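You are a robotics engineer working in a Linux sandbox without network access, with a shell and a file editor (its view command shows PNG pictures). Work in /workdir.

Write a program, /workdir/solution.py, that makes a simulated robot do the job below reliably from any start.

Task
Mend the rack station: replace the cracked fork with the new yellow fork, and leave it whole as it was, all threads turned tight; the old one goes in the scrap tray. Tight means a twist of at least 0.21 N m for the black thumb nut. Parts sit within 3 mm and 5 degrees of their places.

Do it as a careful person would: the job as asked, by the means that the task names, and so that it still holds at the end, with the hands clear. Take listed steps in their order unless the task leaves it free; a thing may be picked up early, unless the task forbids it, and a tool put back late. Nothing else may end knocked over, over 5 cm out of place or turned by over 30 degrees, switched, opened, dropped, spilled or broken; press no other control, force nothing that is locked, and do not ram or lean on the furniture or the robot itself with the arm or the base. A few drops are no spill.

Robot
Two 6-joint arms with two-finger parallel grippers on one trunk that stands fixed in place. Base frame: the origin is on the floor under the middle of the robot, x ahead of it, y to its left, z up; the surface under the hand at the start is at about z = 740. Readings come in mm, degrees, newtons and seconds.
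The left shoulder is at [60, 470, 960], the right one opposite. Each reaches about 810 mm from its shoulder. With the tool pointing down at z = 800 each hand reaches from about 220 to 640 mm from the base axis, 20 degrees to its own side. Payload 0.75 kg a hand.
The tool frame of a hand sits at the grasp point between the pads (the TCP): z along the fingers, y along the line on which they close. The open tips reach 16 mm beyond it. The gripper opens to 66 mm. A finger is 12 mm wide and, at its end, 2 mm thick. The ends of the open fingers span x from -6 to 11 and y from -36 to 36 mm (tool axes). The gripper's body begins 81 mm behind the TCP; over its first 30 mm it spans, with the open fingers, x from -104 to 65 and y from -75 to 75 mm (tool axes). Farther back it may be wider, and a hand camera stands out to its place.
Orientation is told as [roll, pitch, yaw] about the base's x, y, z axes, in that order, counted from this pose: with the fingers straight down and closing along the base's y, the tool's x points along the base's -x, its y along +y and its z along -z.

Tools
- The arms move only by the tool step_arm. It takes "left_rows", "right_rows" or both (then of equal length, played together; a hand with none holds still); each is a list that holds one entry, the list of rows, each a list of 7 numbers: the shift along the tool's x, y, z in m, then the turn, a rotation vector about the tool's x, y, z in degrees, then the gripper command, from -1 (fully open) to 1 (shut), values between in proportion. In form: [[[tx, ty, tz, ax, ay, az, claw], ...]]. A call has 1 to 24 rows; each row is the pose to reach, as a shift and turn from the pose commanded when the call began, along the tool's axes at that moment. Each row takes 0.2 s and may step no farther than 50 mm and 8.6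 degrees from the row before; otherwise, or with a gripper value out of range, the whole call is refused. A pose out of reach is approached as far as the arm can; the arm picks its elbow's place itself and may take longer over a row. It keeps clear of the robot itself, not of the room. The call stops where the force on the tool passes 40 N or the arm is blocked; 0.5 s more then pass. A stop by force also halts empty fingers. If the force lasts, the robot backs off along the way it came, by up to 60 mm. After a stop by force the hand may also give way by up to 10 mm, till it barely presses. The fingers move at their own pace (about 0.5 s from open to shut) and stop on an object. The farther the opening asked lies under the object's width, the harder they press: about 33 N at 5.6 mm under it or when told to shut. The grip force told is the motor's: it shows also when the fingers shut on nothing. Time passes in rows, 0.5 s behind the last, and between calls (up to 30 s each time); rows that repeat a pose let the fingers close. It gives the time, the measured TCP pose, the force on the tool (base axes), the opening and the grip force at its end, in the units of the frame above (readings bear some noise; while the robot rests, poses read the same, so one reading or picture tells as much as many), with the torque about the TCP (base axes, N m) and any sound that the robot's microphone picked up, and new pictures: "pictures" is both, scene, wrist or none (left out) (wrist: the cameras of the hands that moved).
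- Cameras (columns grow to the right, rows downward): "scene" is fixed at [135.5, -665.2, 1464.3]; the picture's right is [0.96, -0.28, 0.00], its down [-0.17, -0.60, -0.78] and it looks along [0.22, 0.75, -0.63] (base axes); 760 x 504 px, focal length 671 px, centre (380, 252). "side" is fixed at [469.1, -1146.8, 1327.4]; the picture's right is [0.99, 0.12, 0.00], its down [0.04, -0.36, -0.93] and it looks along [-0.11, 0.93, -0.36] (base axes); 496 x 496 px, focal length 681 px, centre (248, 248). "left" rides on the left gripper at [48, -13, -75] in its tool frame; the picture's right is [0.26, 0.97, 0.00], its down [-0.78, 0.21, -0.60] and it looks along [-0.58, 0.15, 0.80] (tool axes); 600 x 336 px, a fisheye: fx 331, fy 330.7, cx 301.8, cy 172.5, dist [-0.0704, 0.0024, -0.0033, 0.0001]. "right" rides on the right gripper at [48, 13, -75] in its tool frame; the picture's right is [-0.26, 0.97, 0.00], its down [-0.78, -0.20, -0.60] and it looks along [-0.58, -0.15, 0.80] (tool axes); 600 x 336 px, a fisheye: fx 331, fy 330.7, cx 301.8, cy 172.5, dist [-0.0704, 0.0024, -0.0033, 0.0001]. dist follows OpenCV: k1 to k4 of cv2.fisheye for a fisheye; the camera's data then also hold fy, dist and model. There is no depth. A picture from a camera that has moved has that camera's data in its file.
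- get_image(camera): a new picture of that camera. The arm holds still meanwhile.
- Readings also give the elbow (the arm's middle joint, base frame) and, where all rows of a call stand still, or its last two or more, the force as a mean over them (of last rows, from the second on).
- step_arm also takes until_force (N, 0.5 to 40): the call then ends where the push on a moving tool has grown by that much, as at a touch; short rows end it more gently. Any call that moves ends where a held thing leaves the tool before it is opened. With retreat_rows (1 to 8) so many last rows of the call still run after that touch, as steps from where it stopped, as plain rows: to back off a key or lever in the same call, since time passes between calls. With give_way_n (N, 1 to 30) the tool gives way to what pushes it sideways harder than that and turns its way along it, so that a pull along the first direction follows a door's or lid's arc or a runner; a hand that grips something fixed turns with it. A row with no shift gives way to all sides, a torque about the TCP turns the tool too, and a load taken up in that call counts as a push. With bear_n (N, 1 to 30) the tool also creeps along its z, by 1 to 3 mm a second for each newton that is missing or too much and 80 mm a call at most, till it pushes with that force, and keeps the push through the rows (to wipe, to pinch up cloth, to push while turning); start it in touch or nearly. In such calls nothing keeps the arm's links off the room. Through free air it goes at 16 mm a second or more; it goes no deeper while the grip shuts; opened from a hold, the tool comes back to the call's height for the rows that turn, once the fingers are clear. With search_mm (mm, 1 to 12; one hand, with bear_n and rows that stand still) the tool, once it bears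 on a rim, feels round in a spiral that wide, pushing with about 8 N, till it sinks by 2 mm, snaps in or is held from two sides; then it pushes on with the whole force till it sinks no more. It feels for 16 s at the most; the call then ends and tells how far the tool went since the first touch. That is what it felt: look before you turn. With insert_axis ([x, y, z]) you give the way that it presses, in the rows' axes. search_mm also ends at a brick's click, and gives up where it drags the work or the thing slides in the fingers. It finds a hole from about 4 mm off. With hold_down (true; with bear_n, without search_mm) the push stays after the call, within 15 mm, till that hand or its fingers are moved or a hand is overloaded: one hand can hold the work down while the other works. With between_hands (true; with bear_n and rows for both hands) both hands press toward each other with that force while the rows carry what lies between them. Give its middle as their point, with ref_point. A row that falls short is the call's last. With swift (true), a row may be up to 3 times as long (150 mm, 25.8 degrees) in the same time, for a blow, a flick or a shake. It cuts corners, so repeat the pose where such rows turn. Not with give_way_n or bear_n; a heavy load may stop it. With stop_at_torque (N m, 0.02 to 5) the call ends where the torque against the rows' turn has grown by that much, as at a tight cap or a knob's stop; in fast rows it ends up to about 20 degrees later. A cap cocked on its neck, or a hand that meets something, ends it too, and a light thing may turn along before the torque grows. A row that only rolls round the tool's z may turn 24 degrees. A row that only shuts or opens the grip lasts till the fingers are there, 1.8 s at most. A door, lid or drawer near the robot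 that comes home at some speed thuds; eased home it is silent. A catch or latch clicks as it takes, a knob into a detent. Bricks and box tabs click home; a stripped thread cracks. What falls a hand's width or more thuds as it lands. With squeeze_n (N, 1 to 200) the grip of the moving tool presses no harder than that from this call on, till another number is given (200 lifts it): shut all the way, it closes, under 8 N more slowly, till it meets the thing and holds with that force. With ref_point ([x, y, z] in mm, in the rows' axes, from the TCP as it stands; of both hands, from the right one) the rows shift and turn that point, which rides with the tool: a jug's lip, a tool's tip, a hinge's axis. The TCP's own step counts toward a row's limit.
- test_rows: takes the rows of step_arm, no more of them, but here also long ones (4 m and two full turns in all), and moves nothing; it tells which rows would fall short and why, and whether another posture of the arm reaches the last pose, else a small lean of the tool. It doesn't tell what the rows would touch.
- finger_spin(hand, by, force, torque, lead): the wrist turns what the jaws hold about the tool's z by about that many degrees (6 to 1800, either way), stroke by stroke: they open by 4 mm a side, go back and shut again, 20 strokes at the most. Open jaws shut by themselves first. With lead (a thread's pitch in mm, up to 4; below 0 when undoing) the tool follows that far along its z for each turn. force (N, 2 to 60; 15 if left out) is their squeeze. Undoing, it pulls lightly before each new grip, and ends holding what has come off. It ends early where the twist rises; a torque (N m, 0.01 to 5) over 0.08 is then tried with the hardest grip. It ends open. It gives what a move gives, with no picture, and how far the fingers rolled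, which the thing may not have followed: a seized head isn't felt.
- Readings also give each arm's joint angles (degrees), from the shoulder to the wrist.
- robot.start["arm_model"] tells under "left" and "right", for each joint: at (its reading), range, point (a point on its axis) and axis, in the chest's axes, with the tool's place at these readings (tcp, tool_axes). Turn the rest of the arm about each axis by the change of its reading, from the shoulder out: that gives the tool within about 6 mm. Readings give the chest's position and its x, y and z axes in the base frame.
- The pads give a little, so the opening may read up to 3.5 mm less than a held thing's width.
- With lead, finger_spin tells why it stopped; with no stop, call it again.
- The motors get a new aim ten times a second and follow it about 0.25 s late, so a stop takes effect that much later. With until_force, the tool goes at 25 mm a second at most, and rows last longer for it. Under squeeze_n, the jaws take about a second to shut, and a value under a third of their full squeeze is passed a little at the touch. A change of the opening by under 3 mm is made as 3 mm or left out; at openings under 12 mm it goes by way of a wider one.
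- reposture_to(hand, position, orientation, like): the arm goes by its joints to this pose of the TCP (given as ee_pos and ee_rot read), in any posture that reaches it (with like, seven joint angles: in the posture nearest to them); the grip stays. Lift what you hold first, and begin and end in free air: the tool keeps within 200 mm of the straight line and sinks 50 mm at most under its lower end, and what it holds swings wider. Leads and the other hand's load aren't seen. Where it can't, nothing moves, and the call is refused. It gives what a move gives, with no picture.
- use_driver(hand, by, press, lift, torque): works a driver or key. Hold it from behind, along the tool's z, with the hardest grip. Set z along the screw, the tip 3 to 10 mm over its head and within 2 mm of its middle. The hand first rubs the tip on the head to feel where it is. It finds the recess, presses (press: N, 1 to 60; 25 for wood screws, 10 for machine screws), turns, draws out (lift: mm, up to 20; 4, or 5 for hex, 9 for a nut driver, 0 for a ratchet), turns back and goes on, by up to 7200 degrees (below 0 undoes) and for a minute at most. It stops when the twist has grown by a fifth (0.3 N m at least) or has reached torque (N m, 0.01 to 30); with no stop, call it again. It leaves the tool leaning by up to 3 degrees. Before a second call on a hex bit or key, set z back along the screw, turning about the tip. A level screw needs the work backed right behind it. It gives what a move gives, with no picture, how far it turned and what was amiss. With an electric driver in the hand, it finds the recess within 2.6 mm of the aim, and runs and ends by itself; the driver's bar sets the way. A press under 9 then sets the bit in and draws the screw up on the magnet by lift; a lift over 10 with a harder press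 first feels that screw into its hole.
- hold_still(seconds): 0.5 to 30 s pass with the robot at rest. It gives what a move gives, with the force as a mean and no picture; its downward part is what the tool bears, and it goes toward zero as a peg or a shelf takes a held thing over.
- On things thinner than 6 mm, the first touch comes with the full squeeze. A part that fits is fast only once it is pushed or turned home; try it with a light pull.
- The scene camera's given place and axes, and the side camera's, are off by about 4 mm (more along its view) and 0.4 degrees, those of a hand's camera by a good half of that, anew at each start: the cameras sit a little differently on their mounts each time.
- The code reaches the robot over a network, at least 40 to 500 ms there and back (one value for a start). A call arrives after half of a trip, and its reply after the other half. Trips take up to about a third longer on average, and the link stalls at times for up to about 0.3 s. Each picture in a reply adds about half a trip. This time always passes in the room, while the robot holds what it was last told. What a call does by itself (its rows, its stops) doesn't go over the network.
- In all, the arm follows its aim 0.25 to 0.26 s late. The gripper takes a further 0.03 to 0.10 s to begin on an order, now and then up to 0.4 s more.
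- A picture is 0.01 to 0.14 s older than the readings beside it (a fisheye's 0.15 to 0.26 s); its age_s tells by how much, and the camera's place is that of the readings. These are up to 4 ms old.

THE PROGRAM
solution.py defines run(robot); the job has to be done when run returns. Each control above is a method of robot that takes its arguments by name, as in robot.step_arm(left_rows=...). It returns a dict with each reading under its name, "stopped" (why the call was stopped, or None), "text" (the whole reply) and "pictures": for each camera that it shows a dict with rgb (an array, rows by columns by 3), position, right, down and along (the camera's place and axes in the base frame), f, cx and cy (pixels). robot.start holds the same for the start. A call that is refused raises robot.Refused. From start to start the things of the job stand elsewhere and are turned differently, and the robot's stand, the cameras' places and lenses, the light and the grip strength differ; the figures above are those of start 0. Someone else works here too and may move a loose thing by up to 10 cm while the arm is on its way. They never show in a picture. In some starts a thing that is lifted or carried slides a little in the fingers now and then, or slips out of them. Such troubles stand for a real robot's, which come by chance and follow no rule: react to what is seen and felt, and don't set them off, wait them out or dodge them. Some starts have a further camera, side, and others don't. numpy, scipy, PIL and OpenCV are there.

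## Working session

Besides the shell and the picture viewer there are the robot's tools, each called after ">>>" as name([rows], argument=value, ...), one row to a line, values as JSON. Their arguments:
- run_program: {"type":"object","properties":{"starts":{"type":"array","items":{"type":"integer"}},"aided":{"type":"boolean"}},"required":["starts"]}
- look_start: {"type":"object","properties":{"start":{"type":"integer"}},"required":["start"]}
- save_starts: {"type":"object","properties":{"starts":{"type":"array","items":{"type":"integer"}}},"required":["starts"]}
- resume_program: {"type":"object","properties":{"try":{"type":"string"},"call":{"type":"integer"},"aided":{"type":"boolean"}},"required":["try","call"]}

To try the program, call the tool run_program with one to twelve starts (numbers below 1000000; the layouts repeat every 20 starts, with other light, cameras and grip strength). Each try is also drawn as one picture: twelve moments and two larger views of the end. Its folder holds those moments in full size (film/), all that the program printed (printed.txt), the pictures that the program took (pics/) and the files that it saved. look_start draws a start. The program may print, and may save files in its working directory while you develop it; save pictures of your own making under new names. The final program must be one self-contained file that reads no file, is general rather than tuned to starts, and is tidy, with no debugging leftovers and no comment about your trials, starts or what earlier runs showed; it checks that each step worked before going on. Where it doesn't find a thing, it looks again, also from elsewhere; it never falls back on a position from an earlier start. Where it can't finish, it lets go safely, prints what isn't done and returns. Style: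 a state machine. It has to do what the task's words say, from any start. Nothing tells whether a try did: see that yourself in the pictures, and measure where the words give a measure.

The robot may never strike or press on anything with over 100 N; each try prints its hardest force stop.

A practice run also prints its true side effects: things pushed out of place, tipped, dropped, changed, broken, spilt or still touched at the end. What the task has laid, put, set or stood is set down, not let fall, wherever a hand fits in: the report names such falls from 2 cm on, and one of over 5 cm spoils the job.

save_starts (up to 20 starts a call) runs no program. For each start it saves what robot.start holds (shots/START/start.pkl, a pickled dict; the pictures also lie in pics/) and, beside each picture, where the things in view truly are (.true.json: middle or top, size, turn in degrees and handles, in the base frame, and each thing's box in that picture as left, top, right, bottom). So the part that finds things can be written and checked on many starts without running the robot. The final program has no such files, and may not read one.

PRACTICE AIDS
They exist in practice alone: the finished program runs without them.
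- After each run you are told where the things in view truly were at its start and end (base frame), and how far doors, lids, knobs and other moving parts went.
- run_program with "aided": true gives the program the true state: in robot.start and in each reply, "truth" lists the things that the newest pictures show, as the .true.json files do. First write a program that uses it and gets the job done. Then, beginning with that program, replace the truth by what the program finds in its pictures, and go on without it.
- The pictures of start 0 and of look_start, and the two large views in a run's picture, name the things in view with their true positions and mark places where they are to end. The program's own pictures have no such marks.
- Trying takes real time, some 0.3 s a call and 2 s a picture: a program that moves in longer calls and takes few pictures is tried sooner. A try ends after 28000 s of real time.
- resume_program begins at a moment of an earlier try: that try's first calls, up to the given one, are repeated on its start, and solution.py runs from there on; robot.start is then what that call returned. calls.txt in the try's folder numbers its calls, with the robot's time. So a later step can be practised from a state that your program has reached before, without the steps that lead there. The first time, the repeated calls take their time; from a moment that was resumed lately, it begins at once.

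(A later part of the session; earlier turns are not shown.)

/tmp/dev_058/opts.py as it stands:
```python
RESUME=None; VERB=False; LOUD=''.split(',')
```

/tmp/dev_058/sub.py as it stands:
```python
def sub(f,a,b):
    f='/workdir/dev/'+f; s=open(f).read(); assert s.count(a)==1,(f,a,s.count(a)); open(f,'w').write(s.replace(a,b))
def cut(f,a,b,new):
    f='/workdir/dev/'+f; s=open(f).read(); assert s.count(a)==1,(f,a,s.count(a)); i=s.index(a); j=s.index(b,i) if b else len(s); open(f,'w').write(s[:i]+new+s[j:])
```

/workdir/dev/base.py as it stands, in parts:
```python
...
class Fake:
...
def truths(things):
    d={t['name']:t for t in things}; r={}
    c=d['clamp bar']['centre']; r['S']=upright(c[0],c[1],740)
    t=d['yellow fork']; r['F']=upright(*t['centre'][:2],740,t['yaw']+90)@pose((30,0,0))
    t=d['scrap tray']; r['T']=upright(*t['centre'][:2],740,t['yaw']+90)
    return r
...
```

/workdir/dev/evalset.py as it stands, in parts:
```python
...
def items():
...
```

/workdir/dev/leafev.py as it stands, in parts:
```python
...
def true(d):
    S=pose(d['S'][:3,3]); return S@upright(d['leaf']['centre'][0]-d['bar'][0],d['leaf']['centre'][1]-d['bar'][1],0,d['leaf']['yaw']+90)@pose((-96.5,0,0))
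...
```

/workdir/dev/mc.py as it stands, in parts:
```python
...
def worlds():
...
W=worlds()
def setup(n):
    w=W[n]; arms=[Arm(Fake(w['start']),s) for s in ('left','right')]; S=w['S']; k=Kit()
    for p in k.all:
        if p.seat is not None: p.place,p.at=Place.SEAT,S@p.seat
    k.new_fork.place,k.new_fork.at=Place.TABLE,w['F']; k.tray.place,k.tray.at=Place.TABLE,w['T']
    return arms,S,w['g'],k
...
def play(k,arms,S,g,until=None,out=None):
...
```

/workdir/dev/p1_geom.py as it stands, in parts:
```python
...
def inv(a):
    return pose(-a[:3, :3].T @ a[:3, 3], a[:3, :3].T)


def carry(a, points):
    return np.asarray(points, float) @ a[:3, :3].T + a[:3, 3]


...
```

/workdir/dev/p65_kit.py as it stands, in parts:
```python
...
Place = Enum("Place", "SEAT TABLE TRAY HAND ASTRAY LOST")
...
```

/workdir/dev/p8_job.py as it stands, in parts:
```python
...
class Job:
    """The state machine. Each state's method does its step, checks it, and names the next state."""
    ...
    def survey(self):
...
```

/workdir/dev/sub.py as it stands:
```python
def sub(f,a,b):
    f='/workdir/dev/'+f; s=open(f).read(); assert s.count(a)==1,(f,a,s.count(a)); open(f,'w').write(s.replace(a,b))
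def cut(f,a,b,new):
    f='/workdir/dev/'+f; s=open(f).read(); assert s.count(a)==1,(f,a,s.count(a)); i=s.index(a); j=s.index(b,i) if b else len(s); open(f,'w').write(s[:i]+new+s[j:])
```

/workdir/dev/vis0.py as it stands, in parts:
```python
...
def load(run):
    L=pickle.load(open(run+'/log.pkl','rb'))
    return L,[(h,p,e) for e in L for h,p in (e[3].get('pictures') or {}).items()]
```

```bash
cd /workdir; R=$(ls runs | tail -1 | cut -c1-3); for s in 0 2 6; do echo "--- $s"; cat runs/${R}_start$s/out.txt | cut -c1-200 | uniq | head -120; done
```

```text
--- 0
11   cpu 27.33
11 == the tool holder right grip [1] ~0 571 SEAT -> TABLE [-180.7 -284.6] t=29
35   held 0.69 214 [-7.6 -1.1 -0.4  0.9 -7.1  0.9] true-belief [-1  0 -1] yaw -1 tilt 7/7
69 == the tool holder right grip [2] ~20 502 TABLE -> TABLE [-158.9 -261. ] t=158
90 #### TRIAL 0 pinch 0 (array([-143, -365,   23]), 92)
90 RECOVER
92 SEARCH
101   hint 1 (array([-143, -366,   22]), 89) 18s
108   ident 3 0.74 [-144 -366   22] tip 90 true-belief [1 2 0] yaw 71 tilt 90/90 21s
108   FOUND the tool holder ASTRAY
108   truth ['empty tool holder [-143 -364   23] yaw -176 tilt 90', 'scrap tray [ -15 -200   12] yaw -90 tilt 0']
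108   cpu 41.59
108 == the tool holder right grip lay 0 leans 52 38 ~38 438 ASTRAY -> TABLE [-180.7 -284.6] t=273
122   after GRASP (array([-143, -366,   38]), 90) gap 46.20
148   after SET_DOWN (array([-178, -283,   62]), 0) gap 66.00
148 SEARCH
154   hint 1 (array([-179, -284,   62]), 1) 20s
180   ident 3 0.70 [-179 -284   61] tip 0 true-belief [2 2 0] yaw 0 tilt 0/0 22s
180   FOUND the tool holder TABLE
180   truth []
180   cpu 44.87
180 #### RESULT TABLE (array([-178, -283,   62]), 0) states 9
180 == the tool holder right grip [2] ~20 502 TABLE -> TABLE [-164.6 -179.3] t=461
200 #### TRIAL 1 pinch 1 (array([-144,  -79,   23]), 91)
200 RECOVER
202 SEARCH
211   hint 1 (array([-143,  -80,   23]), 89) 21s
220   ident 3 0.73 [-143  -80   22] tip 90 true-belief [1 1 0] yaw 56 tilt 90/90 24s
220   FOUND the tool holder ASTRAY
220   truth ['empty tool holder [-143  -80   23] yaw -9 tilt 90', 'scrap tray [ -15 -200   12] yaw -90 tilt 0']
220   cpu 48.78
220 == the tool holder right grip lay 0 leans 30 62 ~62 396 ASTRAY -> TABLE [-180.2  -89.6] t=600
235   after GRASP (array([-146,  -82,   33]), 91) gap 46.40
264   after SET_DOWN (array([-177,  -86,   62]), 0) gap 66.00
264 SEARCH
275   hint 1 (array([-177,  -86,   63]), 0) 24s
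285   see l 0.74 639 [ 1.3 -2.5 -0.1  0.4 -0.   0.4]
290   ident 3 0.71 [-176  -87   62] tip 0 true-belief [0 1 0] yaw 0 tilt 0/0 22s
290   FOUND the tool holder TABLE
290   truth ['scrap tray [ -15 -200   12] yaw -90 tilt 0']
290   cpu 49.51
290 #### RESULT TABLE (array([-177,  -86,   62]), 0) states 9
290 == the tool holder left grip [3] ~20 521 TABLE -> TABLE [-135.5  220.1] t=797
315 #### TRIAL 2 pinch 0 (array([ -6, 186,  24]), 88)
315 RECOVER
317 SEARCH
326   hint 1 (array([ -5, 186,  21]), 91) 14s
333   ident 3 0.67 [ -6 185  21] tip 89 true-belief [ 0 -1  1] yaw -59 tilt 90/89 21s
333   FOUND the tool holder ASTRAY
333   truth ['empty tool holder [ -6 185  23] yaw -105 tilt 90', 'scrap tray [ -15 -200   12] yaw -90 tilt 0']
333   cpu 38.30
333 == the tool holder left grip lay 0 leans 17 78 ~78 400 ASTRAY -> TABLE [  0.5 225. ] t=931
336   holder 0.61 310 [-0.1  0.7  0.1] 
340   holder 0.46 299 [-0.5 -0.3  0.2] 
343   holder 0.44 288 [-0.1  0.3  0.1] 
344   after GRASP (array([ -7, 187,  34]), 91) gap 46.40
372   after SET_DOWN (array([  5, 223,  62]), 0) gap 52.40
372 SEARCH
381   hint 1 (array([  4, 224,  62]), 0) 13s
394   ident 3 0.71 [  5 224  62] tip 0 true-belief [ 0 -1  0] yaw 0 tilt 0/0 23s
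394   FOUND the tool holder TABLE
394   truth ['scrap tray [ -15 -200   12] yaw -90 tilt 0']
394   cpu 38.77
394 #### RESULT TABLE (array([  5, 223,  62]), 0) states 9
394 == the tool holder left grip [3] ~20 521 TABLE -> TABLE [-34.4 191.9] t=1088
404   holder 0.51 289 [ 0.2 -0.2  0.2] 
411 #### TRIAL 3 pinch 1 (array([-134,  179,   22]), 89)
411 RECOVER
413 SEARCH
423   hint 1 (array([-134,  180,   20]), 90) 13s
430   ident 3 0.66 [-134  180   20] tip 90 true-belief [ 1 -1  0] yaw -0 tilt 90/90 25s
430   FOUND the tool holder ASTRAY
430   truth ['empty tool holder [-133  180   21] yaw 79 tilt 90', 'scrap tray [ -15 -200   12] yaw -90 tilt 0']
430   cpu 41.14
430 == the tool holder left grip lay 0 leans 52 38 ~38 524 ASTRAY -> TABLE [-164.3  270.4] t=1206
444   after GRASP (array([-136,  182,   33]), 89) gap 46.40
473   after SET_DOWN (array([-164,  270,   62]), 0) gap 52.40
473 SEARCH
478   shows the yellow fork ['0.50/78', '0.00/0'] 
478   hint 1 (array([-164,  270,   62]), 1) 11s
496   ident 3 0.72 [-164  270   62] tip 0 true-belief [ 1 -1  0] yaw -0 tilt 0/0 23s
496   FOUND the tool holder TABLE
496   truth ['scrap tray [ -15 -200   12] yaw -90 tilt 0']
496   cpu 36.69
496 #### RESULT TABLE (array([-164,  270,   62]), 0) states 9
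496 END t=1380 setbacks 1 ['the cracked fork', 'the yellow fork', 'the tool holder']
--- 2
8 == the tool holder left grip [0] ~0 548 SEAT -> TABLE [-180.9  254.4] t=15
29   held 0.69 216 [-7.8  1.  -0.7 -0.8 -7.5 -0.6] true-belief [ 0  1 -1] yaw 1 tilt 8/8
60 == the tool holder left grip [0] ~0 548 TABLE -> TABLE [-137.7   92.5] t=119
76 #### TRIAL 0 pinch 0 (array([-97, 179,  24]), 89)
76 RECOVER
78 SEARCH
89   hint 1 (array([-97, 179,  24]), 91) 14s
97   ident 3 0.69 [-97 180  22] tip 90 true-belief [ 1 -1  0] yaw 59 tilt 90/90 22s
97   FOUND the tool holder ASTRAY
97   truth ['empty tool holder [-97 179  23] yaw -22 tilt 90']
97   cpu 38.76
97 == the tool holder left grip lay 0 leans 45 46 ~46 581 ASTRAY -> TABLE [-150.9  254.5] t=207
109   after GRASP (array([-98, 181,  36]), 90) gap 46.50
130   held 0.77 243 [11.4 -0.3 11.8 -0.5  5.   0.9] true-belief [ 1 -1  0] yaw 0 tilt 4/5
138   after SET_DOWN (array([-148,  253,   62]), 0) gap 66.10
138 SEARCH
144   hint 1 (array([-149,  253,   63]), 0) 10s
158   ident 3 0.69 [-149  254   61] tip 0 true-belief [ 1 -1  0] yaw 0 tilt 0/0 20s
158   FOUND the tool holder TABLE
158   truth []
158   cpu 31.73
158 #### RESULT TABLE (array([-148,  253,   62]), 0) states 9
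158 == the tool holder left grip [0] ~0 548 TABLE -> TABLE [-122.6  192.5] t=344
181 #### TRIAL 1 pinch 1 (array([-100,   86,   23]), 91)
181 RECOVER
183 SEARCH
191   hint 1 (array([-100,   86,   22]), 90) 14s
199   ident 3 0.70 [-100   86   23] tip 90 true-belief [ 1 -1  0] yaw 60 tilt 90/90 24s
199   FOUND the tool holder ASTRAY
199   truth ['empty tool holder [-100   86   23] yaw -167 tilt 90']
199   cpu 40.82
199 == the right nut right grip [] ~7 592 SEAT -> TABLE [-149.3 -210.5] t=464
251   held 0.75 56 [-0.   0.5 -0.4  0.1  4.1  0. ] true-belief [0 0 1] yaw 0 tilt 7/5
268   after SET_DOWN (array([-100,   86,   23]), 90) gap 44.20
268 == the left nut left grip [] ~0 556 SEAT -> TABLE [-45.6 179.8] t=634
338   after SET_DOWN (array([-100,   86,   23]), 90) gap 43.70
338 == the clamp bar left grip [4] ~28 515 SEAT -> TABLE [-180.5  134.4] t=791
362   after GRASP (array([-100,   86,   23]), 90) gap 23.50
383   after SET_DOWN (array([-100,   86,   23]), 90) gap 39.50
383 == the cracked fork right grip [4] ~32 580 SEAT -> TRAY [  11.2 -201.8] t=878
400   after GRASP (array([-100,   86,   23]), 90) gap 55.20
414   after SET_DOWN (array([-100,   86,   23]), 90) gap 66.10
414 == the tool holder left grip lay 0 leans 20 70 ~70 642 ASTRAY -> TABLE [-180.8  239.4] t=948
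424   holder 0.49 254 [-0.1 -0.1  0. ] 
428   holder 0.51 245 [-0.1  0.   0.2] 
429   after GRASP (array([-102,   88,   33]), 95) gap 45.40
429 #### RESULT HAND (array([-102,   88,   33]), 95) states 22
429 END t=978 setbacks 0 ['the yellow fork', 'the clamp bar', 'the left nut', 'the right nut', 'the tool holder']
--- 6
8 == the tool holder left grip [0] ~0 517 SEAT -> TABLE [-180.4  254.7] t=18
29   held 0.70 215 [-7.1  1.1 -0.6 -0.9 -6.8 -0.6] true-belief [0 0 0] yaw 1 tilt 7/7
60 == the tool holder left grip [2] ~20 542 TABLE -> TABLE [-143.5  -94.7] t=148
80 #### TRIAL 0 pinch 0 (array([-177, -201,   24]), 89)
80 RECOVER
82 SEARCH
92   hint 1 (array([-178, -204,   22]), 89) 22s
101   ident 3 0.74 [-178 -203   24] tip 89 true-belief [ 0  2 -2] yaw 42 tilt 90/89 21s
101   FOUND the tool holder ASTRAY
101   truth ['empty tool holder [-178 -201   23] yaw 170 tilt 90']
101   cpu 45.42
101 == the tool holder right grip lay 0 leans 45 46 ~46 527 ASTRAY -> TABLE [-179.7 -225.3] t=274
106   holder 0.81 204 [-1.1 -1.2 -0.3] 
114   after GRASP (array([-180, -204,   35]), 89) gap 46.40
141   after SET_DOWN (array([-178, -222,   62]), 0) gap 66.00
141 SEARCH
150   hint 1 (array([-179, -223,   63]), 1) 21s
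163   ident 3 0.72 [-179 -222   61] tip 0 true-belief [1 0 0] yaw -2 tilt 0/0 21s
163   FOUND the tool holder TABLE
163   truth []
163   cpu 45.28
163 #### RESULT TABLE (array([-178, -222,   62]), 0) states 9
163 == the tool holder left grip [2] ~20 542 TABLE -> TABLE [-132.2  125.8] t=460
189 #### TRIAL 1 pinch 1 (array([-117,  232,   23]), 92)
189 RECOVER
191 SEARCH
200   hint 1 (array([-119,  230,   24]), 91) 16s
207   ident 3 0.72 [-119  232   23] tip 90 true-belief [ 1 -1  0] yaw 59 tilt 90/90 24s
207   FOUND the tool holder ASTRAY
207   truth ['empty tool holder [-118  231   23] yaw -5 tilt 90']
207   cpu 43.14
207 == the tool holder left grip lay 0 leans 20 70 ~70 602 ASTRAY -> TABLE [-180.4  254.7] t=620
218   after GRASP (array([-119,  232,   37]), 90) gap 46.20
244   after SET_DOWN (array([-178,  254,   62]), 0) gap 66.00
244 SEARCH
255   hint 1 (array([-179,  254,   61]), 1) 12s
268   ident 3 0.74 [-178  254   62] tip 0 true-belief [ 1 -1 -1] yaw -1 tilt 0/0 22s
268   FOUND the tool holder TABLE
268   truth []
268   cpu 37.52
268 #### RESULT TABLE (array([-178,  254,   62]), 0) states 9
268 == the tool holder left grip [0] ~0 517 TABLE -> TABLE [-122.5  206.4] t=799
288 #### TRIAL 2 pinch 0 (array([-141,  103,   23]), 90)
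288 RECOVER
290 SEARCH
300   hint 1 (array([-142,  103,   22]), 89) 15s
308   ident 3 0.68 [-142  103   23] tip 90 true-belief [ 1 -1  0] yaw 44 tilt 90/90 23s
308   FOUND the tool holder ASTRAY
308   truth ['empty tool holder [-142  103   23] yaw 175 tilt 90']
308   cpu 41.00
308 == the tool holder left grip lay 0 leans 39 54 ~54 584 ASTRAY -> TABLE [-180.2  104.7] t=934
321   after GRASP (array([-142,  104,   36]), 90) gap 46.20
351   after SET_DOWN (array([-177,  103,   62]), 0) gap 66.00
351 SEARCH
360   hint 1 (array([-177,  104,   62]), 0) 15s
369   ident 3 0.68 [-177  103   62] tip 0 true-belief [ 1 -1 -1] yaw 2 tilt 0/0 20s
369   FOUND the tool holder TABLE
369   truth []
369   cpu 38.76
369 #### RESULT TABLE (array([-177,  103,   62]), 0) states 9
369 == the tool holder left grip [0] ~0 517 TABLE -> TABLE [-139.  114.] t=1115
387 #### TRIAL 3 pinch 1 (array([-143,    5,   23]), 90)
387 RECOVER
389 SEARCH
399   hint 1 (array([-143,    5,   20]), 90) 18s
407   ident 3 0.69 [-143    4   22] tip 90 true-belief [1 0 0] yaw 59 tilt 90/90 21s
407   FOUND the tool holder ASTRAY
407   truth ['empty tool holder [-143    4   23] yaw 178 tilt 90']
407   cpu 43.04
407 == the tool holder left grip lay 0 leans 53 38 ~38 590 ASTRAY -> TABLE [-195.1   44.7] t=1251
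410   holder 0.00 0 None 
417   after GRASP (array([-143,    7,   25]), 108) gap 44.50
418   held 0.44 203 [ 0.3 -0.5  0.6  0.2 -1.1  1.1] true-belief [ 2  1 -6] yaw -89 tilt 108/88
436   held 0.51 230 [ 4.5  1.9  0.4 -1.4 -2.6 -0.3] true-belief [ 0 -2 -5] yaw -0 tilt 23/3
445   after SET_DOWN (array([-251,  -59,  -11]), 167) gap 65.70
445 SEARCH
456   shows the scrap tray ['0.00/0', '0.60/114'] 
456   hint 1 None 16s
456   hint 2 None 20s
458   hint 3 None 24s
459   hint 4 None 26s
461   hint 5 None 24s
464   hint 6 None 17s
466   hint 7 None 23s
469   hint 8 None 21s
472   hint 9 None 12s
476   hint 10 None 23s
479   hint 11 None 8s
481   hint 12 None 23s
485   hint 13 None 17s
487   hint 14 None 12s
491   hint 15 None 5s
494   hint 16 None 18s
496   hint 17 None 9s
496   SETBACK DeadEnd('the tool holder is nowhere to be seen')
496   truth ['empty tool holder [-251  -59  -11] yaw -145 tilt 167']
496 RECOVER
496 SEARCH
504   shows the scrap tray ['0.00/0', '0.58/114'] 
504   hint 1 None 15s
504   hint 2 None 19s
506   hint 3 None 22s
507   hint 4 None 25s
508   hint 5 None 23s
511   hint 6 None 17s
513   hint 7 None 20s
516   hint 8 None 18s
518   hint 9 None 11s
522   hint 10 None 20s
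526   hint 11 None 7s
528   hint 12 None 20s
532   hint 13 None 16s
534   hint 14 None 12s
538   hint 15 None 5s
542   hint 16 None 20s
545   hint 17 None 9s
545   SETBACK DeadEnd('the tool holder is nowhere to be seen')
545   truth ['empty tool holder [-251  -59  -11] yaw -146 tilt 167']
545 RECOVER
545 SEARCH
```

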